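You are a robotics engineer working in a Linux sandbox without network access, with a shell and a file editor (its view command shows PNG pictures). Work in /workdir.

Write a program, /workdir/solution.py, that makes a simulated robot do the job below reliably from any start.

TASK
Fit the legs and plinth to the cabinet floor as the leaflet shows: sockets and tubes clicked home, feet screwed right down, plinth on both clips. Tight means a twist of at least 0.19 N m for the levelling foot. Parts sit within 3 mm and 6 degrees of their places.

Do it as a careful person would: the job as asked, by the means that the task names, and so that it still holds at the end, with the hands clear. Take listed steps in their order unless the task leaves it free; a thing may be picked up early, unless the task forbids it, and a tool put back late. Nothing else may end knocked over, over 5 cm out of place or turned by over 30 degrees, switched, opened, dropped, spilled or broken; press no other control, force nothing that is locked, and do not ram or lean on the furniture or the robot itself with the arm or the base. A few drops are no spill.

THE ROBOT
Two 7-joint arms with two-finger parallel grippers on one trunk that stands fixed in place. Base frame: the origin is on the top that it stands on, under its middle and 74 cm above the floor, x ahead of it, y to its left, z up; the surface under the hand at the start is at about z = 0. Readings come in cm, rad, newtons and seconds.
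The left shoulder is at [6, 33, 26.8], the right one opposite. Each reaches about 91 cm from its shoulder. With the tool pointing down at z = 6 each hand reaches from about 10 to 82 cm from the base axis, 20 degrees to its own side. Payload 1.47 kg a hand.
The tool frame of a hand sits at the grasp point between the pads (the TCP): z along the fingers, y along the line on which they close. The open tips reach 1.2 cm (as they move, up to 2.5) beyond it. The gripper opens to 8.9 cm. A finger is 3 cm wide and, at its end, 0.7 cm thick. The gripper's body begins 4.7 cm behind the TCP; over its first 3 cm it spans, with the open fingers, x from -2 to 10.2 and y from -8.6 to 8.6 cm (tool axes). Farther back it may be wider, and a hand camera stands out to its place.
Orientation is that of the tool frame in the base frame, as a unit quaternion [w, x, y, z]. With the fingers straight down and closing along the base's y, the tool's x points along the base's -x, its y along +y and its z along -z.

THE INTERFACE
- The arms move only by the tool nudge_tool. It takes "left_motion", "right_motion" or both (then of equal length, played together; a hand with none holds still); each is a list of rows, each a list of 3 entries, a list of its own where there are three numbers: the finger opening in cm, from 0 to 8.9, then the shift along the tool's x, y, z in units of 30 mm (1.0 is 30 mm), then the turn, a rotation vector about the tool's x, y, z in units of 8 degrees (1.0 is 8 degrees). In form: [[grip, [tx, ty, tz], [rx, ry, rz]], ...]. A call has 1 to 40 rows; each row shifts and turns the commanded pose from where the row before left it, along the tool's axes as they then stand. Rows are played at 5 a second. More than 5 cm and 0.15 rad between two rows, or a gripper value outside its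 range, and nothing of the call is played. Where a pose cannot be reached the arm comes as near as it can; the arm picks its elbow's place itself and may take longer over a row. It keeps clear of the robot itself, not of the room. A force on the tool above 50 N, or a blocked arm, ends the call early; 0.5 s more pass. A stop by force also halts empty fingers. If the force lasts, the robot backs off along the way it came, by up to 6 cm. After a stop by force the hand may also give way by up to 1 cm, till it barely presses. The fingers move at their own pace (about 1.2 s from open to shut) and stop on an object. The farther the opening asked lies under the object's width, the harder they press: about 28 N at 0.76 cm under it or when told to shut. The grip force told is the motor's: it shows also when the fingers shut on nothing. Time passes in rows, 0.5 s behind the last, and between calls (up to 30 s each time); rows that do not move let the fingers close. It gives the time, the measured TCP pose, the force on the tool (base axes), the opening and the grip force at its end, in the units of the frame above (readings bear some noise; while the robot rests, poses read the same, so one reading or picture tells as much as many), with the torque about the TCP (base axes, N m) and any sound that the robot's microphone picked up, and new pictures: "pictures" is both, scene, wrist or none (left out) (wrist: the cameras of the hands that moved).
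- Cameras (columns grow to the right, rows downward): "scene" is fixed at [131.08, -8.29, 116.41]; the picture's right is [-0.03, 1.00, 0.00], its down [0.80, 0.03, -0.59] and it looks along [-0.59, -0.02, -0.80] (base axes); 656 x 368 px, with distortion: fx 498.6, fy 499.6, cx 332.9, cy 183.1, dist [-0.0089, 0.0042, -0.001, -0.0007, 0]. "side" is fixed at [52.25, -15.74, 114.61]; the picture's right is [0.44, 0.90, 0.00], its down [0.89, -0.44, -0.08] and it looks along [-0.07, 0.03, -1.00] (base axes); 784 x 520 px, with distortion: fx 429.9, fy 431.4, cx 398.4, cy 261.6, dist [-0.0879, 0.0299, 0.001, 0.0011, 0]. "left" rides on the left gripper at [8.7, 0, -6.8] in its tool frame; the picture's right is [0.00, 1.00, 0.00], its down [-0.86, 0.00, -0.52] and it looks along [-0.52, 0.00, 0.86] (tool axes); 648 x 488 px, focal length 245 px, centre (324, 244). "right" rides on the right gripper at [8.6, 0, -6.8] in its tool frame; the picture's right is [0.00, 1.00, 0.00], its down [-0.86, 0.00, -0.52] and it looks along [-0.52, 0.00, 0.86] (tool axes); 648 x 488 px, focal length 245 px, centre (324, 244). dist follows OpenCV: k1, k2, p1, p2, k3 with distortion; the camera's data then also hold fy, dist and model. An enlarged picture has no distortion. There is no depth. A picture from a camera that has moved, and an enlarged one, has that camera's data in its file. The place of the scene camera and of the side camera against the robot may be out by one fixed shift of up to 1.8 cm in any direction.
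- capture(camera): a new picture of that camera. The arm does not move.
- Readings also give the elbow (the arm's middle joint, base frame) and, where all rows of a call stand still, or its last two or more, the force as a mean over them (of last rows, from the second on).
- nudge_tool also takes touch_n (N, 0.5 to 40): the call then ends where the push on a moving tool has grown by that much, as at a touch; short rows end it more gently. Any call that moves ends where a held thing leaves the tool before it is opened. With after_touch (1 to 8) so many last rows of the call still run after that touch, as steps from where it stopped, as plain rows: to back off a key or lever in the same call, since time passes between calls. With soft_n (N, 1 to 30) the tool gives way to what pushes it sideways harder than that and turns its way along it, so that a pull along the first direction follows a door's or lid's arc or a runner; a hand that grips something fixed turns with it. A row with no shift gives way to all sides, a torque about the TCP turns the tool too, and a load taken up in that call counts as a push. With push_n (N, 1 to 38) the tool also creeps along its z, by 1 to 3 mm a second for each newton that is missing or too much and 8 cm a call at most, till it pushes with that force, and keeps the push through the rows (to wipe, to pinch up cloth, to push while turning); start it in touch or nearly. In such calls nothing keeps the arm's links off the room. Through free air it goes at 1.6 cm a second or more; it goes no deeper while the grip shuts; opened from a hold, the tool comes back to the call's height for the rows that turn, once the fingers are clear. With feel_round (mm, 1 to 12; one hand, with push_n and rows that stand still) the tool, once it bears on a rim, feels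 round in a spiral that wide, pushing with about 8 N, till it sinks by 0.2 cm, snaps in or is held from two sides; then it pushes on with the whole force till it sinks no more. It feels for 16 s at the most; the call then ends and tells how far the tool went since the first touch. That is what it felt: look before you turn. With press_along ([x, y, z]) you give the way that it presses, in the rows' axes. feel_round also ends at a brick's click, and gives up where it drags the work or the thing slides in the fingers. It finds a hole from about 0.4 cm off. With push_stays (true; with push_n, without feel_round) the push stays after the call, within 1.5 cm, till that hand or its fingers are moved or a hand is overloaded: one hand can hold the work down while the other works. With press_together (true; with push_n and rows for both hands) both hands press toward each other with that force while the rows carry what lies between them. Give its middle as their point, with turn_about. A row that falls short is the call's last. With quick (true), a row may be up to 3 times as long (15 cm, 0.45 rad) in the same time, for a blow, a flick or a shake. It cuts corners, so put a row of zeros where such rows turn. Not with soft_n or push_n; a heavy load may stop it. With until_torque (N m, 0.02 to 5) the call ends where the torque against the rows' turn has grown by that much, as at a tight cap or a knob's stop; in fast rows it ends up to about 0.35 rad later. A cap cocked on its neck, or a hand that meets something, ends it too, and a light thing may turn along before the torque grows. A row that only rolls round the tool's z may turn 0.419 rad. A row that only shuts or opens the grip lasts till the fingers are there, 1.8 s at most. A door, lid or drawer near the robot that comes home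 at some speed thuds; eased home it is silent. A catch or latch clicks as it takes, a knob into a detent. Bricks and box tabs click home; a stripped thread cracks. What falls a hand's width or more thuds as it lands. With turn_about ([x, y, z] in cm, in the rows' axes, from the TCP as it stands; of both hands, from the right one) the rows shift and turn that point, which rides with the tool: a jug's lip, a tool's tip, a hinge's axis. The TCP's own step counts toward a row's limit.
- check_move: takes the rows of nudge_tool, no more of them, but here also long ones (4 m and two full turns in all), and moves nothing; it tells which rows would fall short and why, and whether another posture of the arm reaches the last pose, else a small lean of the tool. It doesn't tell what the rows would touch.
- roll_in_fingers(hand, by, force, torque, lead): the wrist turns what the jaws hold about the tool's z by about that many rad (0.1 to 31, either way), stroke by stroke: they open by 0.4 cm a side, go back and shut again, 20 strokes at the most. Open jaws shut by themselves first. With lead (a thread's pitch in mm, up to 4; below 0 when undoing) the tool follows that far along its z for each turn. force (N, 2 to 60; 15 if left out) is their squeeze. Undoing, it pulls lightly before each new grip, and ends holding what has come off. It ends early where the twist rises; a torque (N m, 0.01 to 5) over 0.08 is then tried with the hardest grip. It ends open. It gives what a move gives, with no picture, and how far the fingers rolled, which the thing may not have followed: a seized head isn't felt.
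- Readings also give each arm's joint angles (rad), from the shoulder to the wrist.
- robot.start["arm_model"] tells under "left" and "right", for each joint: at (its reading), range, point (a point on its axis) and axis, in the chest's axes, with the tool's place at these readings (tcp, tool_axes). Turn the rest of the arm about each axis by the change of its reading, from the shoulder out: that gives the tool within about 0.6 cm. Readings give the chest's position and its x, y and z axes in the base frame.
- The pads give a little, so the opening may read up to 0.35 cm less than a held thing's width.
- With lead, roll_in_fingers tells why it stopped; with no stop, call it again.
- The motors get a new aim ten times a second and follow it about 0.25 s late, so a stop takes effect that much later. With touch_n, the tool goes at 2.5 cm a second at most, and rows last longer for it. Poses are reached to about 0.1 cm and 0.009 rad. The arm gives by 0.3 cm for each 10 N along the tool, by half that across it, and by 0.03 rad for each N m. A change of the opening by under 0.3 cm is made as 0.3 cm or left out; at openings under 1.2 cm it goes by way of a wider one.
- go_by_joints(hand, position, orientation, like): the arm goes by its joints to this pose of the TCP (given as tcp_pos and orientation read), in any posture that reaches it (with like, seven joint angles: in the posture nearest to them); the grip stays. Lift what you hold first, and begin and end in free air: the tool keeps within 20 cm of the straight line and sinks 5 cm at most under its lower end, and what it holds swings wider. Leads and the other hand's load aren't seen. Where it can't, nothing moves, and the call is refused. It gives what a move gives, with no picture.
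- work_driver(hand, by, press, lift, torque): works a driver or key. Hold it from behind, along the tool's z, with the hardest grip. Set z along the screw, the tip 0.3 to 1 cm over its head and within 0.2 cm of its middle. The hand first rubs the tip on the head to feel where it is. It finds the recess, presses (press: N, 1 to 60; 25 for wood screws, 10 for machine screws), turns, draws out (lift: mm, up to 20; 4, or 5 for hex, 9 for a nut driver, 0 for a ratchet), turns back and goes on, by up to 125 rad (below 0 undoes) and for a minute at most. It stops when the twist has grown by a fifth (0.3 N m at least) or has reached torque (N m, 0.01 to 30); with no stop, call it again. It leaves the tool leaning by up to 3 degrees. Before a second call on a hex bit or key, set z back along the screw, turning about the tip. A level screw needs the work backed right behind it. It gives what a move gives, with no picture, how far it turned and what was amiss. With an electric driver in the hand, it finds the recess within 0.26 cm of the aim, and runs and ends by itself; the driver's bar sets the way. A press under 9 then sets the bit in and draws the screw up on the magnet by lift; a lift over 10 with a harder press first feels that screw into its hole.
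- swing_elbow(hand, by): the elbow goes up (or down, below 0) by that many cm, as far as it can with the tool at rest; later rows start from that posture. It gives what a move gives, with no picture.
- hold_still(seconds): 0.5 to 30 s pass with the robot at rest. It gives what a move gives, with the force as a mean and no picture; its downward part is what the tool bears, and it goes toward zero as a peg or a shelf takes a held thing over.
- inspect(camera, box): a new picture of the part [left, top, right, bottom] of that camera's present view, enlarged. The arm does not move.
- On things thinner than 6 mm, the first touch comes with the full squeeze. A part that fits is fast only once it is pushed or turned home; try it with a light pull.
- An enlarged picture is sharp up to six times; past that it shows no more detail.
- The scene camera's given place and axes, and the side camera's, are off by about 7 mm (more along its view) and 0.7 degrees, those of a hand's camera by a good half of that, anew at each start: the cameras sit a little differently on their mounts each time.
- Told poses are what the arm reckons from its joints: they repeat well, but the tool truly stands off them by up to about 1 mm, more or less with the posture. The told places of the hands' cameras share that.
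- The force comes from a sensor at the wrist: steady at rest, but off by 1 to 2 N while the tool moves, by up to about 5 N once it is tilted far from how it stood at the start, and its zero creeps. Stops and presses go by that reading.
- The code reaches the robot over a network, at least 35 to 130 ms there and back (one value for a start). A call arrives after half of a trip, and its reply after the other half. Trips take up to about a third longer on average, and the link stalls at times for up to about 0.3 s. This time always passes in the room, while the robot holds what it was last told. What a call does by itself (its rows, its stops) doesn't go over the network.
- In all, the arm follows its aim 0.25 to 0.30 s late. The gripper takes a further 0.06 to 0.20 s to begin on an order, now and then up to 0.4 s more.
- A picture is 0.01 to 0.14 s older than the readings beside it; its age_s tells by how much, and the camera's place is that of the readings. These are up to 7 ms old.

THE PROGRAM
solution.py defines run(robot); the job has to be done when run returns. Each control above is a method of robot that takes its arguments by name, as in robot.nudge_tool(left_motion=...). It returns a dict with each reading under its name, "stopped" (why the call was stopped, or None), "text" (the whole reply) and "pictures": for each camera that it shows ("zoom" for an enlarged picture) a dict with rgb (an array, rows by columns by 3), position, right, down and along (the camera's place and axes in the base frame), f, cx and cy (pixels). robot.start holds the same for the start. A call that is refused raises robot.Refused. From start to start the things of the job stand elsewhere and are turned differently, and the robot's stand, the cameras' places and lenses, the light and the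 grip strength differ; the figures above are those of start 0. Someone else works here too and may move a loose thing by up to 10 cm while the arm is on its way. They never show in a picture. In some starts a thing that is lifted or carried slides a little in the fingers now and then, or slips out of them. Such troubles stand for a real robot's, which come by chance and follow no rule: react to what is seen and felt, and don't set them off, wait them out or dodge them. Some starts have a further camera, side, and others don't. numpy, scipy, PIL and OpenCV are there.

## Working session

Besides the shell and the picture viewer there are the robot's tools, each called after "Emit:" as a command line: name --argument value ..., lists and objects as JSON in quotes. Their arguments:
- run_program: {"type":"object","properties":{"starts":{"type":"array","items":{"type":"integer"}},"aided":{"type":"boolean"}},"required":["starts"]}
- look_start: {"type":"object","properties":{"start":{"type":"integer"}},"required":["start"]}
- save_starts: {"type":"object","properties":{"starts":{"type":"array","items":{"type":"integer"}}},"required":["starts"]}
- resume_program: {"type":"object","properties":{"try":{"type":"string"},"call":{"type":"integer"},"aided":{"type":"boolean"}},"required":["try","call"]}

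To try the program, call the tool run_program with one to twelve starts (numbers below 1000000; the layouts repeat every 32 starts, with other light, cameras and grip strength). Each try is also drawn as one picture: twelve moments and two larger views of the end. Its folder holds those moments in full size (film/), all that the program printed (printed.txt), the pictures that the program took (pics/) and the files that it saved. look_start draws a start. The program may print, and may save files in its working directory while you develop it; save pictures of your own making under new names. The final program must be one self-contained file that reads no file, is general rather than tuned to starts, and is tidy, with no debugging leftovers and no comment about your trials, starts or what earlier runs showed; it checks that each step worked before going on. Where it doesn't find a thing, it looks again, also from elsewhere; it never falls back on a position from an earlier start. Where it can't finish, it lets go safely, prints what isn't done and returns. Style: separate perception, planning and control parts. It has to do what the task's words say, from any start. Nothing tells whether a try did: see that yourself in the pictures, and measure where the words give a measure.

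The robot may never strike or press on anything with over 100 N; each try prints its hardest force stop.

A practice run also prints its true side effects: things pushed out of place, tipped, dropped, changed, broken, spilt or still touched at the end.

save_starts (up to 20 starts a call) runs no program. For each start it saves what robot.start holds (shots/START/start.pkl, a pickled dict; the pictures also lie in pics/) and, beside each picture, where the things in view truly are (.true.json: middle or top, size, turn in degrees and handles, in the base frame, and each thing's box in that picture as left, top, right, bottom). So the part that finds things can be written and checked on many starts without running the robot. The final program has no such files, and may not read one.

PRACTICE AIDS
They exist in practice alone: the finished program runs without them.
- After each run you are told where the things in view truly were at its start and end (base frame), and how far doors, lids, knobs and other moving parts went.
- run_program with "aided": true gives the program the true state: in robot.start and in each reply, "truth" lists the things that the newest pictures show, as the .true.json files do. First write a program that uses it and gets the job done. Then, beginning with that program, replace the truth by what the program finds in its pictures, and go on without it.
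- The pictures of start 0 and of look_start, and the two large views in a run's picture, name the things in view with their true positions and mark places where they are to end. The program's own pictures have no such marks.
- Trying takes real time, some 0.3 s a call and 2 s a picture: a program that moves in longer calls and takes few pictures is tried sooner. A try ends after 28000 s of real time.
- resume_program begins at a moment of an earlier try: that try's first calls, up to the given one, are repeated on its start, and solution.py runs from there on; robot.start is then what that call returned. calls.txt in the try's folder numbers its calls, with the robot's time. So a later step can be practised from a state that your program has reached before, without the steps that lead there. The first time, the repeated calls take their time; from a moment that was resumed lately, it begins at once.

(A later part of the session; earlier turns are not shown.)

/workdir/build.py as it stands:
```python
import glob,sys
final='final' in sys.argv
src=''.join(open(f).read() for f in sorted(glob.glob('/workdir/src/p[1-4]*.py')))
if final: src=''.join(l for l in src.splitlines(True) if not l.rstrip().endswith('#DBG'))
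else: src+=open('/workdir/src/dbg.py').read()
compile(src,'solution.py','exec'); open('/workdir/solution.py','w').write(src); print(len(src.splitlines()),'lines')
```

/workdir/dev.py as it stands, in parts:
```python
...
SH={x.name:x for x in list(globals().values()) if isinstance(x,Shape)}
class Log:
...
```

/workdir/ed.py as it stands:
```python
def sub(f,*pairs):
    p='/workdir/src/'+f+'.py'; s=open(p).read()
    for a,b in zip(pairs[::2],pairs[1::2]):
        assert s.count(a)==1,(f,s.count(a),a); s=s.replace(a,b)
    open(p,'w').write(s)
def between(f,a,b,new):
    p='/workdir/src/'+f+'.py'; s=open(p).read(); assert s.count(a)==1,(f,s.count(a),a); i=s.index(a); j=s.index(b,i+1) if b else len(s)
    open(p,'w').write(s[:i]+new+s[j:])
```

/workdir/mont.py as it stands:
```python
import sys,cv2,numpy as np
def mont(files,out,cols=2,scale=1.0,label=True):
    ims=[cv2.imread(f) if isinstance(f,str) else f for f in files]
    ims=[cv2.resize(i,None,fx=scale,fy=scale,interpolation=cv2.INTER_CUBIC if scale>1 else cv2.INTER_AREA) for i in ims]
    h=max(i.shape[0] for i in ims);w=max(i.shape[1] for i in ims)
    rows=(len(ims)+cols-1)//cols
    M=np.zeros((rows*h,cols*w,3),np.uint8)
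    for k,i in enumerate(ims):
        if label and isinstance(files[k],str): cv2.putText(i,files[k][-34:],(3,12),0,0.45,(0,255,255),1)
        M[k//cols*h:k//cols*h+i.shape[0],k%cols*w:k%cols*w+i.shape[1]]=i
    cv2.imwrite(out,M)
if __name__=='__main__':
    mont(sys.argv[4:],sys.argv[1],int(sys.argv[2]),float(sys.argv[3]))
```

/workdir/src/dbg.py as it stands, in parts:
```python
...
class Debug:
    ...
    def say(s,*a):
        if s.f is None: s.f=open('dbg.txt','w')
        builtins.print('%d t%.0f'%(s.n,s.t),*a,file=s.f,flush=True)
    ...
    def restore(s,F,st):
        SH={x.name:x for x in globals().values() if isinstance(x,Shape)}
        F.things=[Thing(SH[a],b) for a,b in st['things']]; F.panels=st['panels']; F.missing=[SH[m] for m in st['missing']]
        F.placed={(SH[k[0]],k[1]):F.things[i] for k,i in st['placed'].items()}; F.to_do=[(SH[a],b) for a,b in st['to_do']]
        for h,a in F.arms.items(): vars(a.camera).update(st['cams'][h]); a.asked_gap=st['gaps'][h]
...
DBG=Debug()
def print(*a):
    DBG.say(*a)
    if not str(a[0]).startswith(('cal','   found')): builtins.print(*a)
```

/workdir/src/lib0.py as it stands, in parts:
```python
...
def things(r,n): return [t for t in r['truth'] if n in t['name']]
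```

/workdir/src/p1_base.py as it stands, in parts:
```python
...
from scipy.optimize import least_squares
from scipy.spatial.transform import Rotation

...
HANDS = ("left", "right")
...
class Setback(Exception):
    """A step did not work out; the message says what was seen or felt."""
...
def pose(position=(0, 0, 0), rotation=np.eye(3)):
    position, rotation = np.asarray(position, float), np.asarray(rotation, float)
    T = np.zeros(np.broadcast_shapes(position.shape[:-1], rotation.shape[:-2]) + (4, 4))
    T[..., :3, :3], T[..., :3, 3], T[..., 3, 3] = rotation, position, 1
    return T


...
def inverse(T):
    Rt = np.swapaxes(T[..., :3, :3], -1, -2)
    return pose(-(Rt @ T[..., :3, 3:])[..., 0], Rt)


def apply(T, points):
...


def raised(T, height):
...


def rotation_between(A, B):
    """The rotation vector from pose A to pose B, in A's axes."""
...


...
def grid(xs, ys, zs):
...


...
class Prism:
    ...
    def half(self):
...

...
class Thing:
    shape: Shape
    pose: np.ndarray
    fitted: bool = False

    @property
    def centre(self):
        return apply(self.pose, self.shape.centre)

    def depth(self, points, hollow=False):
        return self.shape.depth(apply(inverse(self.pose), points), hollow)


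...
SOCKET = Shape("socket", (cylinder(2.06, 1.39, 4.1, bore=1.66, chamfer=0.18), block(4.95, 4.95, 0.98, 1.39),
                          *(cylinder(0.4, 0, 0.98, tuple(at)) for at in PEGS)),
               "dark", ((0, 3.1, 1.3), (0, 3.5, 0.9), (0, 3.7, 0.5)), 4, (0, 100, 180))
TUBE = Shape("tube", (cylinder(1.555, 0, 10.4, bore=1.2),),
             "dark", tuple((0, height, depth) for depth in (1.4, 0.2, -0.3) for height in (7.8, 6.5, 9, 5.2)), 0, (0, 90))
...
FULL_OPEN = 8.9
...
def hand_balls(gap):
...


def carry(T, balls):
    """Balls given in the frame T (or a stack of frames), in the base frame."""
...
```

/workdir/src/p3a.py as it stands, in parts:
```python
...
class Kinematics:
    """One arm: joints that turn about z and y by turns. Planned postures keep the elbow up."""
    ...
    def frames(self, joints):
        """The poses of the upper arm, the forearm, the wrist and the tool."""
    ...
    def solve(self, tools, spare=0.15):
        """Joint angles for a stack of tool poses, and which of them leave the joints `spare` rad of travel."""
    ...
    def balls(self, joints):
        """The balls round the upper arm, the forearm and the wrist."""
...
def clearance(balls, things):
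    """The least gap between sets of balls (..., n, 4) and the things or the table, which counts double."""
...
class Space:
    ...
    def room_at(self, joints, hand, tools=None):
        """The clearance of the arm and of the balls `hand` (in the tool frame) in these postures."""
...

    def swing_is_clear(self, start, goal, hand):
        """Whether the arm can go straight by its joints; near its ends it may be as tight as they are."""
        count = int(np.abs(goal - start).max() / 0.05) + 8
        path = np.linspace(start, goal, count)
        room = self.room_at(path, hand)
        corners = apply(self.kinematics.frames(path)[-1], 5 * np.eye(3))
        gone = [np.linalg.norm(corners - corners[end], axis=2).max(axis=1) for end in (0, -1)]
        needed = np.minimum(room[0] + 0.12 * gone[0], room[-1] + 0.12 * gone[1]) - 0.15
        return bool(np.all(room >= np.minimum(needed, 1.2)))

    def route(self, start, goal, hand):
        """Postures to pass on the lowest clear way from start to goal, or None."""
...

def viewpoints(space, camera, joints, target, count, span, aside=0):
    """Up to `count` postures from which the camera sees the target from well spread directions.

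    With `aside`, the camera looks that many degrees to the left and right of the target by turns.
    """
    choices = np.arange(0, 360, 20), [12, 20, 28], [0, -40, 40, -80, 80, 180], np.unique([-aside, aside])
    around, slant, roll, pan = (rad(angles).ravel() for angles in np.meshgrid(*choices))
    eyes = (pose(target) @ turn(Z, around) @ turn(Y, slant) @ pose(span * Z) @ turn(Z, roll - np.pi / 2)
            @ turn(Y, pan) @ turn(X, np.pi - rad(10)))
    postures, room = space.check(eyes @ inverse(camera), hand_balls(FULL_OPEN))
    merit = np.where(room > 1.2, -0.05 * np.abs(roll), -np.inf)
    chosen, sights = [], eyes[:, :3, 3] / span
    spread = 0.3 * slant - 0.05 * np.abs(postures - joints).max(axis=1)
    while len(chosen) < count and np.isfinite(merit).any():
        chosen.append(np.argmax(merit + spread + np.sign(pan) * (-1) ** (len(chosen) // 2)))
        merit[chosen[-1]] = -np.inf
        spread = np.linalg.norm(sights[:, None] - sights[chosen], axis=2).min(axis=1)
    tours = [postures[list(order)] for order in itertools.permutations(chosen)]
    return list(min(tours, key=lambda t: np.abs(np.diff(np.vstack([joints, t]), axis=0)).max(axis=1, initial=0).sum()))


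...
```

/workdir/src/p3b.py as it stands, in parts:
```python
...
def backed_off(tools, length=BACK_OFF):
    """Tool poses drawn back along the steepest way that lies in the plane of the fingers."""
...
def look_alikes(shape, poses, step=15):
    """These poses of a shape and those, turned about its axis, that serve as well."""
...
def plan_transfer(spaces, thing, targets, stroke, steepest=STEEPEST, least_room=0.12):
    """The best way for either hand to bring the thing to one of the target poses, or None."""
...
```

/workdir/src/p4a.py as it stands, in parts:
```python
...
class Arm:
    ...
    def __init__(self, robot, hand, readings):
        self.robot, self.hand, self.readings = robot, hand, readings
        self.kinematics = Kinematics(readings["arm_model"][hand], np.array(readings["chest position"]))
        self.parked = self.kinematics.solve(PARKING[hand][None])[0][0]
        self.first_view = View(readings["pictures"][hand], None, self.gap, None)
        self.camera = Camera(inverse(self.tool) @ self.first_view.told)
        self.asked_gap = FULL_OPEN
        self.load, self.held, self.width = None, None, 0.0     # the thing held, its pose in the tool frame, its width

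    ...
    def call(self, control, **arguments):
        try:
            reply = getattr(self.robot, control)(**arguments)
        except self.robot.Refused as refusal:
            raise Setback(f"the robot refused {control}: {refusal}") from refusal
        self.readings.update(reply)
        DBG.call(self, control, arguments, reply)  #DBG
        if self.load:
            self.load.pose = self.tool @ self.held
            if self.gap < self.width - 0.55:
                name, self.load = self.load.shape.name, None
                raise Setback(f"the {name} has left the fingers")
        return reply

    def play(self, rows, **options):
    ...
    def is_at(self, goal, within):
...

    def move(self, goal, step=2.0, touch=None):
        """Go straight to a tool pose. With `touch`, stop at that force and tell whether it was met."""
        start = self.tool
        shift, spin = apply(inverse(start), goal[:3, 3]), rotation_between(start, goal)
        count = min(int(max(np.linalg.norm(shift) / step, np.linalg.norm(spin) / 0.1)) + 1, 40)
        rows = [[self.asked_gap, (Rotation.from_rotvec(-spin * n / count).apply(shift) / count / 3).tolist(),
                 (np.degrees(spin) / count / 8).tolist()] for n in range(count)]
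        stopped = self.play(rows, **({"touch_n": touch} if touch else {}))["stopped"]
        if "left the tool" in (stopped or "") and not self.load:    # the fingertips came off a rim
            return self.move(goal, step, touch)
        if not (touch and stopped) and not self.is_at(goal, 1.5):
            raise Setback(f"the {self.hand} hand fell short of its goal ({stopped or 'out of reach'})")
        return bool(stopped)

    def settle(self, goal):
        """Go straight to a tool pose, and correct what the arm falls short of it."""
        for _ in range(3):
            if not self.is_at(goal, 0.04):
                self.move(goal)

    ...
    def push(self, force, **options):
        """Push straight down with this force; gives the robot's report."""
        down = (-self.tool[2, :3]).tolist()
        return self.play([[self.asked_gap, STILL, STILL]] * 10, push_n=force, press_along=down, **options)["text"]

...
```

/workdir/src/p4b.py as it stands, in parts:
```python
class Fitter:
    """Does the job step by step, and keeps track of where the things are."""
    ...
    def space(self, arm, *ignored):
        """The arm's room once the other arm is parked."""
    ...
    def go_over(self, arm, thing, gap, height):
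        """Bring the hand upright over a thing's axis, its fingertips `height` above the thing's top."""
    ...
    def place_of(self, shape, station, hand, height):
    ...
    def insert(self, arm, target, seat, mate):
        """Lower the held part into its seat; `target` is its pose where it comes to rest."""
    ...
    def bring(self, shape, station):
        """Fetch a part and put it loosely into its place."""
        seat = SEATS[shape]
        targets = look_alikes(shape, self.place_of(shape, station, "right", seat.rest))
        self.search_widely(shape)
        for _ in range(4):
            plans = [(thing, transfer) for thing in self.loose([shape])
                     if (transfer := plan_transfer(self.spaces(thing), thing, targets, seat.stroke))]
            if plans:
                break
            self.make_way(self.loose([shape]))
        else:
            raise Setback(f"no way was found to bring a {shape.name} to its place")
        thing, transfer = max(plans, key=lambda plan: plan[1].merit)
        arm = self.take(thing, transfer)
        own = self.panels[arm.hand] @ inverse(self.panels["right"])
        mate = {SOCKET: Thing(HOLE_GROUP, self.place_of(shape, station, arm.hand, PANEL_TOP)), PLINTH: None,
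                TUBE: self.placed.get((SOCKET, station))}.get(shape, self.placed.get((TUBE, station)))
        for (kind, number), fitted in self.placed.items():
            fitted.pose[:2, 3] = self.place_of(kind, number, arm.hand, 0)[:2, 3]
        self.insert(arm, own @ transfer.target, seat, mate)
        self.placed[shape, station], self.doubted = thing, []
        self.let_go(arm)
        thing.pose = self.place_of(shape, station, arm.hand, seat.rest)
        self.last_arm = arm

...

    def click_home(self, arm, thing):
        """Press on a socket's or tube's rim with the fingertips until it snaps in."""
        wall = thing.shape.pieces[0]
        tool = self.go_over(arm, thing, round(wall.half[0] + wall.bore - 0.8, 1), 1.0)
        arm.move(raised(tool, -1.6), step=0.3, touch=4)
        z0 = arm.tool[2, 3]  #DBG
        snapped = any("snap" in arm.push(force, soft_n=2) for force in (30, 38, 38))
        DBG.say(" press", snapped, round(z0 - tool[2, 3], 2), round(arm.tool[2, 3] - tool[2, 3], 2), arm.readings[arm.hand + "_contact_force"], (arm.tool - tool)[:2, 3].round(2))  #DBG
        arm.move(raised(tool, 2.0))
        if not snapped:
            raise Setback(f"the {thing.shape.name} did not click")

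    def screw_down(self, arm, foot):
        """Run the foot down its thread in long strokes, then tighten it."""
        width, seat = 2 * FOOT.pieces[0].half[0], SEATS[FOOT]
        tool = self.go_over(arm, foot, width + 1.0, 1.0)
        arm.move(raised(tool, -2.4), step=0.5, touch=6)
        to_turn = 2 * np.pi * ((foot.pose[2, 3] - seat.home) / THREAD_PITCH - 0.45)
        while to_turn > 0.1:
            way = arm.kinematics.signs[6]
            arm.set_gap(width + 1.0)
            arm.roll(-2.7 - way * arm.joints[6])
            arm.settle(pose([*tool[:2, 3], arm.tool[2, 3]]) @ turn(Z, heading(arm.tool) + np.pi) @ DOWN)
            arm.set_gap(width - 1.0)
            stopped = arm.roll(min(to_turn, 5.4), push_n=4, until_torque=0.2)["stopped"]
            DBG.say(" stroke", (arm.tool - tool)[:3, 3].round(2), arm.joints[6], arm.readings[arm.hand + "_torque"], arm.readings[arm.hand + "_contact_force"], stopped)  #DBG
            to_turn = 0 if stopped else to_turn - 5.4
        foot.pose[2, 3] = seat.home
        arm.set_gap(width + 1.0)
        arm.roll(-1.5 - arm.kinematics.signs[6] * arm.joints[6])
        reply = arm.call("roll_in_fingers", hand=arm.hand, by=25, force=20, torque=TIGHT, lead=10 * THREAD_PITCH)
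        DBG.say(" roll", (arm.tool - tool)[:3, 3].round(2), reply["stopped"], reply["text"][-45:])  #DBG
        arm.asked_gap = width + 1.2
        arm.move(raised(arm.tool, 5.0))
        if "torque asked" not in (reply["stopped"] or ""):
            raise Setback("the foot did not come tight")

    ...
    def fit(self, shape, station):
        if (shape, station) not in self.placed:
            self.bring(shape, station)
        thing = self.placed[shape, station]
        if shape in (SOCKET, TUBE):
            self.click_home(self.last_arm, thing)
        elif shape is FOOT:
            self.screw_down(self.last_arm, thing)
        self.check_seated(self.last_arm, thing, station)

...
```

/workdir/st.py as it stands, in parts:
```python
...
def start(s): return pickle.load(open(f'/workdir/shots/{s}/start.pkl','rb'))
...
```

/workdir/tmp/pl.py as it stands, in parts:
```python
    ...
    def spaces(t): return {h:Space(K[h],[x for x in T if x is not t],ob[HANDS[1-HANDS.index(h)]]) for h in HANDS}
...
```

```bash
cd /workdir && sed -n 68,82p runs/010_start0/calls.txt | cut -c1-400; echo; sed -n 100,118p runs/010_start13/calls.txt | cut -c1-400; head -40 runs/010_start13/dbg.txt | cut -c1-200; cat runs/010_start13/printed.txt | tail -20
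```

```text
68 118.9 s nudge_tool
69 120.1 s nudge_tool
70 121.0 s go_by_joints
71 122.7 s nudge_tool
72 125.9 s nudge_tool
73 126.9 s nudge_tool
74 127.8 s go_by_joints
75 129.7 s nudge_tool
76 132.9 s nudge_tool
77 136.1 s nudge_tool
78 139.4 s nudge_tool
79 140.5 s nudge_tool
80 141.5 s nudge_tool
81 142.3 s go_by_joints
82 144.2 s nudge_tool

100 176.3 s nudge_tool
101 178.9 s nudge_tool
102 180.7 s nudge_tool
103 181.7 s nudge_tool
104 182.8 s go_by_joints
105 184.6 s nudge_tool
106 187.2 s nudge_tool
107 189.8 s nudge_tool
108 192.9 s nudge_tool
109 193.9 s nudge_tool
110 194.9 s go_by_joints
111 196.8 s nudge_tool
112 199.6 s nudge_tool
113 202.2 s nudge_tool
114 205.3 s nudge_tool
115 206.1 s nudge_tool
116 207.1 s nudge_tool
117 208.2 s go_by_joints
118 210.1 s nudge_tool
17 t23 cal 8 [-0.28   0.071  0.135] [ 0.   -0.07  0.15] 0.0072
33 t43 cal 12 [-0.299  0.057  0.133] [-0.01 -0.05  0.14] 0.0087
46 t58 cal 8 [-0.235 -0.215 -0.121] [-0.24  0.08  0.06] 0.0085
52 t68 cal 9 [-0.188 -0.224 -0.115] [-0.25  0.03  0.04] 0.0125
52 t68    found socket [11.8  9.4  2.1] 0 0.7
52 t68    found socket [15.5 -2.   2.1] 0 0.67
52 t68 world 15 missing [] views 27
52 t68 CHECKPOINT socket
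52 t68 take socket [15.5 -2.   2.1] right ((0, 3.1, 1.3), '1.00 1.10') [0. 0.]
56 t106   pre #0 0.77 [0.03 0.01 0.  ] [ 0.   0.  -0.1] true[ 0.03 -0.02  0.05] tilt 0
62 t115   held #1 0.77 [-0.03  0.01  0.11] [-0.   0.3 -0.9] true[-0.07  0.06  0.13] tilt 1
62 t115   mate #2 0.93 [-0.02  0.03 -0.  ] [0. 0. 0.] 
65 t119  enter 1.1 True
65 t119  in 1.1 [0.0, 0.3, 0.6]
71 t129    > nudge_tool  heard: snap
71 t129  press True -0.93 -1.09 [-1.0, 0.3, 28.7] [0.07 0.2 ]
72 t131    > nudge_tool the held thing left the tool 
74 t132   seat #3 0.80 [ 0.1  -0.03 -0.12] [0.  0.  0.2] true[-0.03  0.04  0.17] tilt 0
74 t132 CHECKPOINT socket
74 t132 take socket [24.3  8.2  2.1] left ((0, 3.1, 1.3), '1.00 1.10') [0. 0.]
78 t139   pre #4 0.82 [0.03 0.02 0.  ] [0.  0.  0.1] true[-0.03  0.05  0.05] tilt 0
84 t149   held #5 0.73 [-0.12 -0.01  0.01] [-0.   0.3 -1. ] true[-0.08 -0.04  0.07] tilt 0
84 t149   mate #6 1.00 [-0.05 -0.05  0.  ] [0. 0. 0.] 
88 t154  enter 0.94 False
88 t154  in 0.94 [-0.3, 0.7, 1.8]
95 t166    > nudge_tool  heard: snap
95 t166  press True -0.89 -1.04 [-0.1, 0.6, 38.0] [ 0.04 -0.01]
96 t167 Trying again: the left hand fell short of its goal (out of reach).
101 t179  press False -1.0 -1.14 [0.4, -0.6, 37.9] [ 0.21 -0.17]
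102 t181    > nudge_tool the held thing left the tool 
103 t182 Trying again: the socket did not click.
108 t193    > nudge_tool the arm was blocked (hand on something outside) stops so far: 1
108 t193  press False -1.05 -0.98 [-0.1, -0.1, 0.6] [ 0.19 -0.11]
109 t194    > nudge_tool  stops so far: 1
109 t194 Trying again: the socket did not click.
110 t195    > go_by_joints  stops so far: 1
111 t197    > nudge_tool the force on the tool changed by as much as was asked stops so far: 1
112 t200    > nudge_tool  stops so far: 1
113 t202    > nudge_tool  stops so far: 1
114 t205    > nudge_tool the arm was blocked stops so far: 2
Trying again: the left hand fell short of its goal (out of reach).
Trying again: the socket did not click.
Trying again: the socket did not click.
Trying again: the socket did not click.
Trying again: the left hand fell short of its goal (out of reach).
Giving up: the socket did not click.
```

```bash
cd /workdir && cat > tmp/a.py <<'E'
exec(open('/workdir/dev.py').read())
L=Log('010_start1'); S=st.start(1)
K={h:Kinematics(S['arm_model'][h],np.array(S['chest position'])) for h in HANDS}
e=L.d['views'][-1]; q=e['joints']; print(q, e['tool'])
T=[Thing(SH[a],b) for a,b in L.d['end']['things']]
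for t in T: print(t.shape.name,t.centre)
E
python3 tmp/a.py; ls runs/010_start1 runs/010_start1/film
```

```text
[ 0.89  0.79  0.02  1.25 -0.02  1.11 -2.23] [[ -1.     0.     0.    46.79]
 [  0.     1.     0.01 -18.94]
 [  0.     0.01  -1.    10.49]
 [  0.     0.     0.     1.  ]]
mast [-11.79   0.    55.  ]
column [ 5.97 32.99 13.  ]
column [  5.97 -33.01  13.  ]
panel [43.99 -7.75  0.9 ]
room [ 97.82 -61.4   50.  ]
leaflet [ 32.77 -55.3   11.99]
plinth [ 72.77 -36.8    7.5 ]
foot [ 63.97 -33.23   2.45]
foot [ 51.88 -27.79   2.45]
foot [ 54.92 -40.94   2.45]
foot [ 40.73 -33.02   2.45]
tube [ 60.65 -19.67   1.55]
tube [ 69.16 -23.45   5.2 ]
tube [ 71.16 -16.75   5.2 ]
tube [ 79.1  -20.87   1.55]
clip [22.12 31.1   1.73]
clip [33.05 14.94  1.73]
socket [25.73 22.    2.05]
socket [ 46.83 -18.95   2.95]
socket [57.44 -8.34  2.95]
socket [15.39  8.77  2.05]
runs/010_start1:
calls.txt
dbg.pkl
dbg.txt
film
film.png
pics
printed.txt
solution.py

runs/010_start1/film:
00_0s.png
01_12s.png
02_22s.png
03_36s.png
04_50s.png
05_62s.png
06_97s.png
07_109s.png
08_122s.png
09_139s.png
10_156s.png
11_165s.png
```

```bash
cd /workdir && cat fake.py; cat tmp/pl.py; cat > tmp/a.py <<'E'
exec(open('/workdir/dev.py').read())
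exec(open('/workdir/src/dbg.py').read().replace("def print(","def print_("))
L=Log('010_start1'); S=st.start(1)
class R: start=S
F=Fitter(R); DBG.restore(F,L.d['end'])
q=L.d['views'][-1]['joints']; arm=F.arms['left']; sp=F.space(arm)
print(sp.room_at(q[None],hand_balls(6.1)))
for t in sp.things: print(t.shape.name,[clearance(b[None],[t]) for b in (*arm.kinematics.balls(q),carry(arm.kinematics.frames(q)[-1],hand_balls(6.1)))])
tool=arm.kinematics.frames(q)[-1]
lifted,ok=arm.kinematics.solve(raised(tool,np.array([0,4,8,13,19,26]))); print(lifted,ok)
print([sp.swing_is_clear(q,l,hand_balls(6.1)) for l in lifted])
th=F.things[-1]; tr=plan_transfer(F.spaces(th),th,look_alikes(SOCKET,F.place_of(SOCKET,2,'right',1.)),3.8); print(tr)
g=arm.kinematics.solve(backed_off(tr.start@tr.grasp)[None])[0][0]; print(g)
lifted,ok=arm.kinematics.solve(raised(arm.kinematics.frames(g)[-1],np.array([0,4,8,13,19,26]))); print(lifted,ok, sp.room_at(lifted,hand_balls(6.1)))
print(sp.route(q,g,hand_balls(6.1)))
E
python3 tmp/a.py
```

```text
import numpy as np,st,sys,time
exec(open('solution.py').read())
class R:
    class Refused(Exception):pass
    def __init__(s,n): s.start=st.start(n); s.start['truth']=st.truth(n)
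    def go_by_joints(s,hand,position,orientation,like):
        print(hand,np.round(position),np.round(like,2)); return {hand+'_tcp_pos':position,hand+'_orientation':orientation,hand+'_joint angles':like}
    def nudge_tool(s,**k): return {}
    def capture(s,camera): return {'pictures':{camera:None}}
    def inspect(s,camera,box): print(box);return {'pictures':{'zoom':None}}
t=time.time();run(R(int(sys.argv[1])));print(time.time()-t)
exec(open('dev.py').read())
SEAT={SOCKET:(.9,3.5),TUBE:(2.4,5),CLIP:(5.3,9.5),FOOT:(11.4,3.5)}
for s in map(int,sys.argv[1:]):
    S=st.start(s); K={h:Kinematics(S['arm_model'][h],np.array(S['chest position'])) for h in HANDS}
    T=[t for t in truths(st.truth(s)) if t.shape is not PANEL]; b=[t for t in T if t.shape is PLINTH][0]
    P=pose([b.centre[0]-28.85,b.centre[1]+29.1,0])@turn(Z,rad(135))
    T+=[Thing(PANEL,P),Thing(MAST,pose()),Thing(COLUMN,pose([6,-33,0])),Thing(COLUMN,pose([6,33,0])),Thing(LEAFLET,P@pose([-22,41,0])@LEAFLET.lying(-30))]
    park={'left':pose([28,52,36])@turn(Z,rad(220))@DOWN,'right':pose([38,-42,38])@turn(Z,rad(165))@DOWN}
    ob={h:np.vstack([*K[h].balls(K[h].solve(park[h][None])[0][0]),carry(park[h],PALM_BALLS[-9:])]) for h in HANDS}
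    def spaces(t): return {h:Space(K[h],[x for x in T if x is not t],ob[HANDS[1-HANDS.index(h)]]) for h in HANDS}
    out=[];t0=time.time()
    def say(sh,p): 
        a,c=np.degrees(tilt(p.start@p.grasp)),np.degrees(tilt(p.target@p.grasp))
        out.append(sh.name[0]+p.hand[0].upper()+('' if a<1 and p.dbg[1]>.45 else '(%d/%d r%.2f)'%(a,c,p.dbg[1])))
    for sh in (SOCKET,TUBE,CLIP,FOOT):
        loose=[t for t in T if t.shape is sh]
        for st_ in sorted(STATIONS[:2 if sh is CLIP else 4],key=lambda x:x[0]*(1 if sh in(SOCKET,CLIP) else -1)):
            if not loose: break
            tg=P@pose([*st_,SEAT[sh][0]])
            pl=[(plan_transfer(spaces(t),t,look_alikes(sh,tg),SEAT[sh][1],.01 if sh is FOOT else STEEPEST),t) for t in loose]
            pl=[p for p in pl if p[0]]
            if pl: p,t=max(pl,key=lambda p:p[0].merit); say(sh,p)
            else:
                t=loose[0]; p=plan_transfer(spaces(t),t,look_alikes(TUBE,P@pose([0,-1.5,1.8])),4); out.append('STAGE' if p else 'FAIL %s %d,%d'%(sh.name,*t.centre[:2])); p and say(sh,p)
            t.pose=tg; loose.remove(t)
    p=plan_transfer(spaces(b),b,(P@pose([0,12.14,1.8]))[None],4); say(PLINTH,p) if p else out.append('FAIL plinth')
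    print(s,*out,'%.0fs'%(time.time()-t0),flush=True)
[1.5]
mast [array([1.5]), array([1.5]), array([1.5]), array([1.5])]
column [array([1.5]), array([1.5]), array([1.5]), array([1.5])]
column [array([1.5]), array([1.5]), array([1.5]), array([1.5])]
panel [array([1.5]), array([1.5]), array([1.5]), array([1.5])]
room [array([1.5]), array([1.5]), array([1.5]), array([1.5])]
leaflet [array([1.5]), array([1.5]), array([1.5]), array([1.5])]
plinth [array([1.5]), array([1.5]), array([1.5]), array([1.5])]
foot [array([1.5]), array([1.5]), array([1.5]), array([1.5])]
foot [array([1.5]), array([1.5]), array([1.5]), array([1.5])]
foot [array([1.5]), array([1.5]), array([1.5]), array([1.5])]
foot [array([1.5]), array([1.5]), array([1.5]), array([1.5])]
tube [array([1.5]), array([1.5]), array([1.5]), array([1.5])]
tube [array([1.5]), array([1.5]), array([1.5]), array([1.5])]
tube [array([1.5]), array([1.5]), array([1.5]), array([1.5])]
tube [array([1.5]), array([1.5]), array([1.5]), array([1.5])]
clip [array([1.5]), array([1.5]), array([1.5]), array([1.5])]
clip [array([1.5]), array([1.5]), array([1.5]), array([1.5])]
socket [array([1.5]), array([1.5]), array([1.5]), array([1.5])]
socket [array([1.5]), array([1.5]), array([1.5]), array([1.5])]
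socket [array([1.5]), array([1.5]), array([1.5]), array([1.5])]
socket [array([1.5]), array([1.5]), array([1.5]), array([1.5])]
[[ 0.91  0.79  0.    1.25 -0.    1.11 -2.24]
 [ 0.91  0.75  0.    1.2  -0.    1.2  -2.24]
 [ 0.91  0.73  0.    1.12 -0.    1.3  -2.24]
 [ 0.91  0.74  0.    0.96 -0.    1.44 -2.24]
 [ 0.91  0.86  0.    0.57 -0.    1.71 -2.24]
 [ 0.91  0.86  0.    0.4  -0.    1.88 -2.24]] [ True  True  True  True False False]
[True, True, True, True, True, True]
Transfer(merit=np.float64(0.9495405762284487), hand='left', start=array([[-0.95, -0.32,  0.  , 15.39],
       [ 0.32, -0.95,  0.  ,  8.77],
       [ 0.  ,  0.  ,  1.  ,  0.  ],
       [ 0.  ,  0.  ,  0.  ,  1.  ]]), grasp=array([[ 0.94,  0.34, -0.  ,  0.  ],
       [ 0.34, -0.94, -0.  ,  0.  ],
       [-0.  ,  0.  , -1.  ,  4.18],
       [ 0.  ,  0.  ,  0.  ,  1.  ]]), width=np.float64(4.12), opening=np.float64(6.12), target=array([[-0.71,  0.71,  0.  , 43.26],
       [-0.71, -0.71,  0.  ,  5.68],
       [ 0.  ,  0.  ,  1.  ,  1.  ],
       [ 0.  ,  0.  ,  0.  ,  1.  ]]))
[ 1.2  -0.51  0.    2.95 -0.    0.7  -1.92]
[[ 1.2  -0.51  0.    2.95 -0.    0.7  -1.92]
 [ 1.2  -0.63  0.    2.89 -0.    0.88 -1.92]
 [ 1.2  -0.71  0.    2.81 -0.    1.04 -1.92]
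 [ 1.2  -0.76  0.    2.69 -0.    1.21 -1.92]
 [ 1.2  -0.77  0.    2.53 -0.    1.39 -1.92]
 [ 1.2  -0.74  0.    2.31 -0.    1.57 -1.92]] [ True  True  True  True  True  True] [1.5 1.5 1.5 1.5 1.5 1.5]
None
```

```bash
cd /workdir && cat >> tmp/a.py <<'E'
l0=arm.kinematics.solve(raised(tool,np.array([13])))[0][0]
path=np.linspace(l0,lifted[3],12); print(sp.room_at(path,hand_balls(6.1))); print(arm.kinematics.frames(path)[-1][:,:3,3])
print([sp.swing_is_clear(g,l,hand_balls(6.1)) for l in lifted], sp.swing_is_clear(l0,lifted[3],hand_balls(6.1)))
print(sp.route(q,g,hand_balls(6.1)))
E
python3 tmp/a.py | tail -17
```

```text
 [ 1.2  -0.74  0.    2.31 -0.    1.57 -1.92]] [ True  True  True  True  True  True] [1.5 1.5 1.5 1.5 1.5 1.5]
None
[1.5  1.5  1.5  1.5  1.5  1.5  1.5  1.5  1.5  1.5  1.37 1.5 ]
[[ 46.85 -18.94  23.58]
 [ 43.87 -17.92  25.88]
 [ 40.75 -16.45  27.78]
 [ 37.54 -14.56  29.25]
 [ 34.31 -12.3   30.23]
 [ 31.12  -9.72  30.69]
 [ 28.03  -6.88  30.62]
 [ 25.07  -3.84  30.01]
 [ 22.3   -0.68  28.84]
 [ 19.74   2.53  27.13]
 [ 17.44   5.7   24.9 ]
 [ 15.39   8.77  22.18]]
[True, True, True, False, False, False] False
None
```

```bash
cd /workdir && cat > tmp/e.py <<'E'
import sys; sys.path.insert(0,'/workdir')
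from ed import *
sub('p1_base',"from scipy.spatial.transform","from scipy.sparse.csgraph import dijkstra\nfrom scipy.spatial.transform","    fitted: bool = False\n","")
between('p3a','    def swing_is_clear','def viewpoints','''    def swing_is_clear(self, start, goal, hand, margin):
        """Whether the arm can go straight by its joints; near its ends it may be as tight as they are."""
        count = int(np.abs(goal - start).max() / 0.05) + 8
        path = np.linspace(start, goal, count)
        room = self.room_at(path, hand)
        corners = apply(self.kinematics.frames(path)[-1], 5 * np.eye(3))
        gone = [np.linalg.norm(corners - corners[end], axis=2).max(axis=1) for end in (0, -1)]
        needed = np.minimum(room[0] + 0.12 * gone[0], room[-1] + 0.12 * gone[1]) - 0.15
        return bool(np.all(room >= np.minimum(needed, margin)))

    def stopovers(self, start, goal, hand, margin):
        """Clear postures that a way between two others may pass: above them, and out over the table."""
        ends = np.array([start, goal])
        tools = self.kinematics.frames(ends)[-1]
        lifted = raised(tools[:, None], np.array([4, 8, 13, 19, 26]))
        spots = grid([32, 42], np.sign(self.kinematics.shoulder[1]) * np.array([0, 20]), [30])
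        outward = pose(spots, tools[:, None, :3, :3])
        postures, reachable = self.kinematics.solve(np.concatenate([lifted, outward], axis=1).reshape(-1, 4, 4))
        folded = np.vstack([ends - (0, back, 0, 0, 0, 0, 0) for back in (0.25, 0.5)])
        postures = np.vstack([postures[reachable], folded[folded[:, 1] > -1.3]])
        return postures[self.room_at(postures, hand) > min(margin, self.room_at(ends, hand).min())]

    def route(self, start, goal, hand):
        """Postures to pass on the shortest clear way from start to goal, or None."""
        if self.swing_is_clear(start, goal, hand, 1.2):
            return [goal]
        for margin in (1.2, 0.5):
            nodes = np.vstack([start, goal, self.stopovers(start, goal, hand, margin)])
            steps = np.abs(nodes[:, None] - nodes)
            lengths = 0.5 + steps.max(axis=2) + 0.2 * steps.sum(axis=2)
            clear = lru_cache(maxsize=None)(lambda a, b: self.swing_is_clear(nodes[a], nodes[b], hand, margin))
            while (onward := dijkstra(lengths, indices=1, return_predecessors=True)[1])[0] >= 0:
                way = [0]
                while way[-1] != 1 and clear(way[-1], onward[way[-1]]):
                    way.append(onward[way[-1]])
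                if way[-1] == 1:
                    return list(nodes[way[1:]])
                lengths[way[-1], onward[way[-1]]] = lengths[onward[way[-1]], way[-1]] = 0
        return None


''')
between('p4a','    def move(','    def settle','''    def rows_to(self, goal, step):
        """Rows of at most `step` cm that lead straight to a tool pose."""
        shift, spin = apply(inverse(self.tool), goal[:3, 3]), rotation_between(self.tool, goal)
        count = min(int(max(np.linalg.norm(shift) / step, np.linalg.norm(spin) / 0.1)) + 1, 40)
        return [[self.asked_gap, (Rotation.from_rotvec(-spin * n / count).apply(shift) / count / 3).tolist(),
                 (np.degrees(spin) / count / 8).tolist()] for n in range(count)]

    def move(self, goal, step=2.0, touch=None):
        """Go straight to a tool pose. With `touch`, stop at that force and tell whether it was met."""
        for _ in range(3):
            stopped = self.play(self.rows_to(goal, step), **({"touch_n": touch} if touch else {}))["stopped"]
            if "left the tool" in (stopped or "") and not self.load:    # only the fingertips came off a rim
                stopped = None
            if stopped and touch:
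                return True
            if self.is_at(goal, 0.6):
                return False
            if stopped:
                break
        raise Setback(f"the {self.hand} hand fell short of its goal ({stopped or 'out of reach'})")

''')
sub('p4a',"        self.readings.update(reply)\n","        self.readings.update(reply)\n        self.clicks += reply[\"text\"].count(\"snap\")\n",
"        self.asked_gap = FULL_OPEN\n","        self.asked_gap, self.clicks = FULL_OPEN, 0\n",
"* 10, push_n","* 12, push_n")
between('p4b','    def click_home','    def screw_down','''    def click_home(self, arm, thing):
        """Press on a socket's or tube's rim with the fingertips until it snaps in."""
        wall = thing.shape.pieces[0]
        tool = self.go_over(arm, thing, round(wall.half[0] + wall.bore - 0.8, 1), 1.0)
        arm.move(raised(tool, -1.6), step=0.3, touch=4)
        z0 = arm.tool[2, 3]  #DBG
        arm.push(37, soft_n=2)
        DBG.say(" press", arm.clicks, round(z0 - tool[2, 3], 2), round(arm.tool[2, 3] - tool[2, 3], 2), arm.readings[arm.hand + "_contact_force"], (arm.tool - tool)[:2, 3].round(2))  #DBG
        if not arm.clicks:
            arm.push(38, soft_n=2)
        if not arm.clicks:
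            arm.move(raised(arm.tool, -0.25), step=0.04, touch=6)
        arm.move(raised(tool, 2.0))
        if not arm.clicks:
            raise Setback(f"the {thing.shape.name} did not click")

''')
sub('p4b',"        if shape in (SOCKET, TUBE):\n            self.click","        if shape in (SOCKET, TUBE) and not self.last_arm.clicks:\n            self.click",
"        self.insert(arm, own","        arm.clicks = 0\n        self.insert(arm, own")
E
python3 tmp/e.py && python3 tmp/a.py 2>&1 | tail -3; sed -i 's/^print(\[sp.swing.*//' tmp/a.py; python3 tmp/a.py | tail -1; python3 build.py
```

```text
    print([sp.swing_is_clear(q,l,hand_balls(6.1)) for l in lifted])
           ~~~~~~~~~~~~~~~~~^^^^^^^^^^^^^^^^^^^^^
TypeError: Space.swing_is_clear() missing 1 required positional argument: 'margin'
[array([ 0.9 , -0.2 ,  0.  ,  2.05, -0.  ,  1.29, -2.22]), array([ 1.2 , -0.51,  0.  ,  2.95, -0.  ,  0.7 , -1.92])]
1624 lines
```

Emit:
run_program --starts '[0,1,13]' --aided true

```text
start 0: the program crashed; ended at 355 s after 203 calls; force stops 0; side effects: unit leg2 is still touched; picture: runs/011_start0/film.png
truly, at the start (base frame, cm): plinth clip middle [31.6, 12.2, 1.9], turned 56.0 degrees; plinth clip middle [6.9, 20.8, 1.9], turned 22.0 degrees; plinth board middle [69.3, -40.3, 7.5], turned 45.0 degrees; leg socket middle [25.5, 8.0, 2.1], turned 120.0 degrees; leg tube middle [62.4, -15.9, 1.5], turned -58.0 degrees; levelling foot middle [55.1, -37.9, 2.5], turned -31.0 degrees; leg socket middle [22.2, 16.4, 2.1], turned 148.0 degrees; leg tube middle [78.2, -23.3, 1.5], turned 26.0 degrees; levelling foot middle [43.2, -41.1, 2.5], turned -39.0 degrees; leg socket middle [15.4, -4.1, 2.1], turned -165.0 degrees; leg tube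 middle [60.2, -22.5, 1.5], turned -3.0 degrees; levelling foot middle [33.4, -39.0, 2.5], turned -162.0 degrees; leg socket middle [10.0, 8.7, 2.1], turned -42.0 degrees; leg tube middle [67.9, -29.9, 1.5], turned 29.0 degrees; levelling foot middle [80.7, -41.4, 2.5], turned -132.0 degrees; cabinet floor panel middle [40.4, -11.2, 0.9], turned 135.0 degrees
truly, at the end (base frame, cm): plinth clip middle [31.6, 12.2, 1.9], turned 56.0 degrees; plinth clip middle [6.9, 20.8, 1.9], turned 22.0 degrees; plinth board middle [69.3, -40.3, 7.5], turned 45.0 degrees; leg socket middle [39.6, 2.3, 3.0], turned 135.0 degrees; leg tube middle [62.4, -15.9, 1.5], turned -58.0 degrees; levelling foot middle [55.1, -37.9, 2.5], turned -31.0 degrees; leg socket middle [53.8, -11.9, 3.0], turned 135.0 degrees; leg tube middle [29.0, -8.3, 7.6], turned 16.0 degrees; levelling foot middle [43.2, -41.1, 2.5], turned -39.0 degrees; leg socket middle [43.2, -22.5, 3.0], turned 135.0 degrees; leg tube middle [40.5, 2.3, 13.3], turned -7.0 degrees; levelling foot middle [33.4, -39.0, 2.5], turned -162.0 degrees; leg socket middle [29.0, -8.3, 3.0], turned -45.0 degrees; leg tube middle [67.9, -29.9, 1.5], turned 29.0 degrees; levelling foot middle [80.7, -41.4, 2.5], turned -132.0 degrees; cabinet floor panel middle [40.3, -11.2, 0.9], turned 135.0 degrees
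Trying again: the tube does not go into its place.
Traceback (most recent call last):
  File "solution.py", line 1572, in run
    fitter.work()
    ~~~~~~~~~~~^^
  File "solution.py", line 1559, in work
    self.recover()
    ~~~~~~~~~~~~^^
  File "solution.py", line 1537, in recover
    raise NotImplementedError
NotImplementedError

start 1: the program ran to its end; ended at 405 s after 252 calls; force stops 0; side effects: none; picture: runs/011_start1/film.png
truly, at the start (base frame, cm): plinth clip middle [33.0, 15.0, 1.9], turned 40.0 degrees; plinth clip middle [22.2, 31.1, 1.9], turned -130.0 degrees; plinth board middle [72.8, -36.7, 7.5], turned 45.0 degrees; leg socket middle [26.6, 7.9, 2.1], turned -121.0 degrees; leg tube middle [71.2, -16.6, 5.2], turned 112.0 degrees; levelling foot middle [64.0, -33.1, 2.5], turned -17.0 degrees; leg socket middle [25.7, 22.0, 2.1], turned 78.0 degrees; leg tube middle [79.1, -20.7, 1.5], turned 60.0 degrees; levelling foot middle [40.7, -32.9, 2.5], turned -19.0 degrees; leg socket middle [22.2, 0.2, 2.1], turned -97.0 degrees; leg tube middle [60.7, -19.7, 1.5], turned 21.0 degrees; levelling foot middle [51.9, -27.7, 2.5], turned -60.0 degrees; leg socket middle [15.4, 8.8, 2.1], turned 72.0 degrees; leg tube middle [69.1, -23.4, 5.2], turned 144.0 degrees; levelling foot middle [54.9, -40.9, 2.5], turned 118.0 degrees; cabinet floor panel middle [44.0, -7.6, 0.9], turned 135.0 degrees
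truly, at the end (base frame, cm): plinth clip middle [33.0, 15.0, 1.9], turned 40.0 degrees; plinth clip middle [22.2, 31.1, 1.9], turned -130.0 degrees; plinth board middle [72.8, -36.7, 7.5], turned 45.0 degrees; leg socket middle [46.7, -18.9, 3.0], turned -135.0 degrees; leg tube middle [43.2, 5.8, 7.6], turned 143.0 degrees; levelling foot middle [64.0, -33.1, 2.5], turned -17.0 degrees; leg socket middle [32.6, -4.8, 3.0], turned 45.0 degrees; leg tube middle [79.1, -20.7, 1.5], turned 60.0 degrees; levelling foot middle [40.7, -32.9, 2.5], turned -19.0 degrees; leg socket middle [57.3, -8.3, 3.0], turned -45.0 degrees; leg tube middle [46.8, -18.9, 7.6], turned -15.0 degrees; levelling foot middle [51.9, -27.7, 2.5], turned -60.0 degrees; leg socket middle [43.2, 5.8, 3.0], turned 135.0 degrees; leg tube middle [32.6, -4.8, 7.6], turned -170.0 degrees; levelling foot middle [54.9, -40.9, 2.5], turned 118.0 degrees; cabinet leaflet middle [33.0, -54.9, 13.3], turned 145.0 degrees
Trying again: the tube did not click.
Trying again: the tube did not click.
Trying again: the tube did not click.
Trying again: the tube did not click.
Trying again: the tube did not click.
Giving up: the tube did not click.

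start 13: the program crashed; ended at 343 s after 181 calls; force stops 0; side effects: unit leg2 is still touched; picture: runs/011_start13/film.png
truly, at the start (base frame, cm): plinth clip middle [31.2, 12.6, 1.9], turned 46.0 degrees; plinth clip middle [23.0, 26.5, 1.9], turned 34.0 degrees; plinth board middle [69.3, -40.3, 7.5], turned 45.0 degrees; leg socket middle [24.3, 8.3, 2.1], turned 16.0 degrees; leg tube middle [66.7, -20.8, 1.5], turned 68.0 degrees; levelling foot middle [63.1, -55.3, 2.5], turned 45.0 degrees; leg socket middle [18.2, 20.9, 2.1], turned 133.0 degrees; leg tube middle [73.2, -24.8, 1.5], turned 5.0 degrees; levelling foot middle [55.2, -35.0, 2.5], turned 112.0 degrees; leg socket middle [15.6, -2.0, 2.1], turned 26.0 degrees; leg tube middle [61.1, -24.0, 1.5], turned 86.0 degrees; levelling foot middle [33.8, -31.0, 2.5], turned -146.0 degrees; leg socket middle [11.9, 9.4, 2.1], turned 38.0 degrees; leg tube middle [69.7, -30.8, 1.5], turned 14.0 degrees; levelling foot middle [40.1, -44.8, 2.5], turned -67.0 degrees; cabinet floor panel middle [40.4, -11.2, 0.9], turned 135.0 degrees
truly, at the end (base frame, cm): plinth clip middle [31.2, 12.6, 1.9], turned 46.0 degrees; plinth clip middle [23.0, 26.5, 1.9], turned 34.0 degrees; plinth board middle [69.3, -40.3, 7.5], turned 45.0 degrees; leg socket middle [43.2, -22.4, 3.0], turned 45.0 degrees; leg tube middle [66.7, -20.8, 1.5], turned 68.0 degrees; levelling foot middle [63.1, -55.3, 2.5], turned 45.0 degrees; leg socket middle [29.1, -8.2, 3.0], turned 135.0 degrees; leg tube middle [73.2, -24.8, 1.5], turned 5.0 degrees; levelling foot middle [55.2, -35.0, 2.5], turned 112.0 degrees; leg socket middle [53.9, -11.8, 3.0], turned -45.0 degrees; leg tube middle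 [29.8, -8.6, 13.1], turned -11.0 degrees; levelling foot middle [33.8, -31.0, 2.5], turned -146.0 degrees; leg socket middle [39.7, 2.4, 3.0], turned 45.0 degrees; leg tube middle [69.7, -30.8, 1.5], turned 14.0 degrees; levelling foot middle [40.1, -44.8, 2.5], turned -67.0 degrees; cabinet floor panel middle [40.4, -11.1, 0.9], turned 135.0 degrees
Trying again: the tube does not go into its place.
Traceback (most recent call last):
  File "solution.py", line 1572, in run
    fitter.work()
    ~~~~~~~~~~~^^
  File "solution.py", line 1559, in work
    self.recover()
    ~~~~~~~~~~~~^^
  File "solution.py", line 1537, in recover
    raise NotImplementedError
NotImplementedError
```

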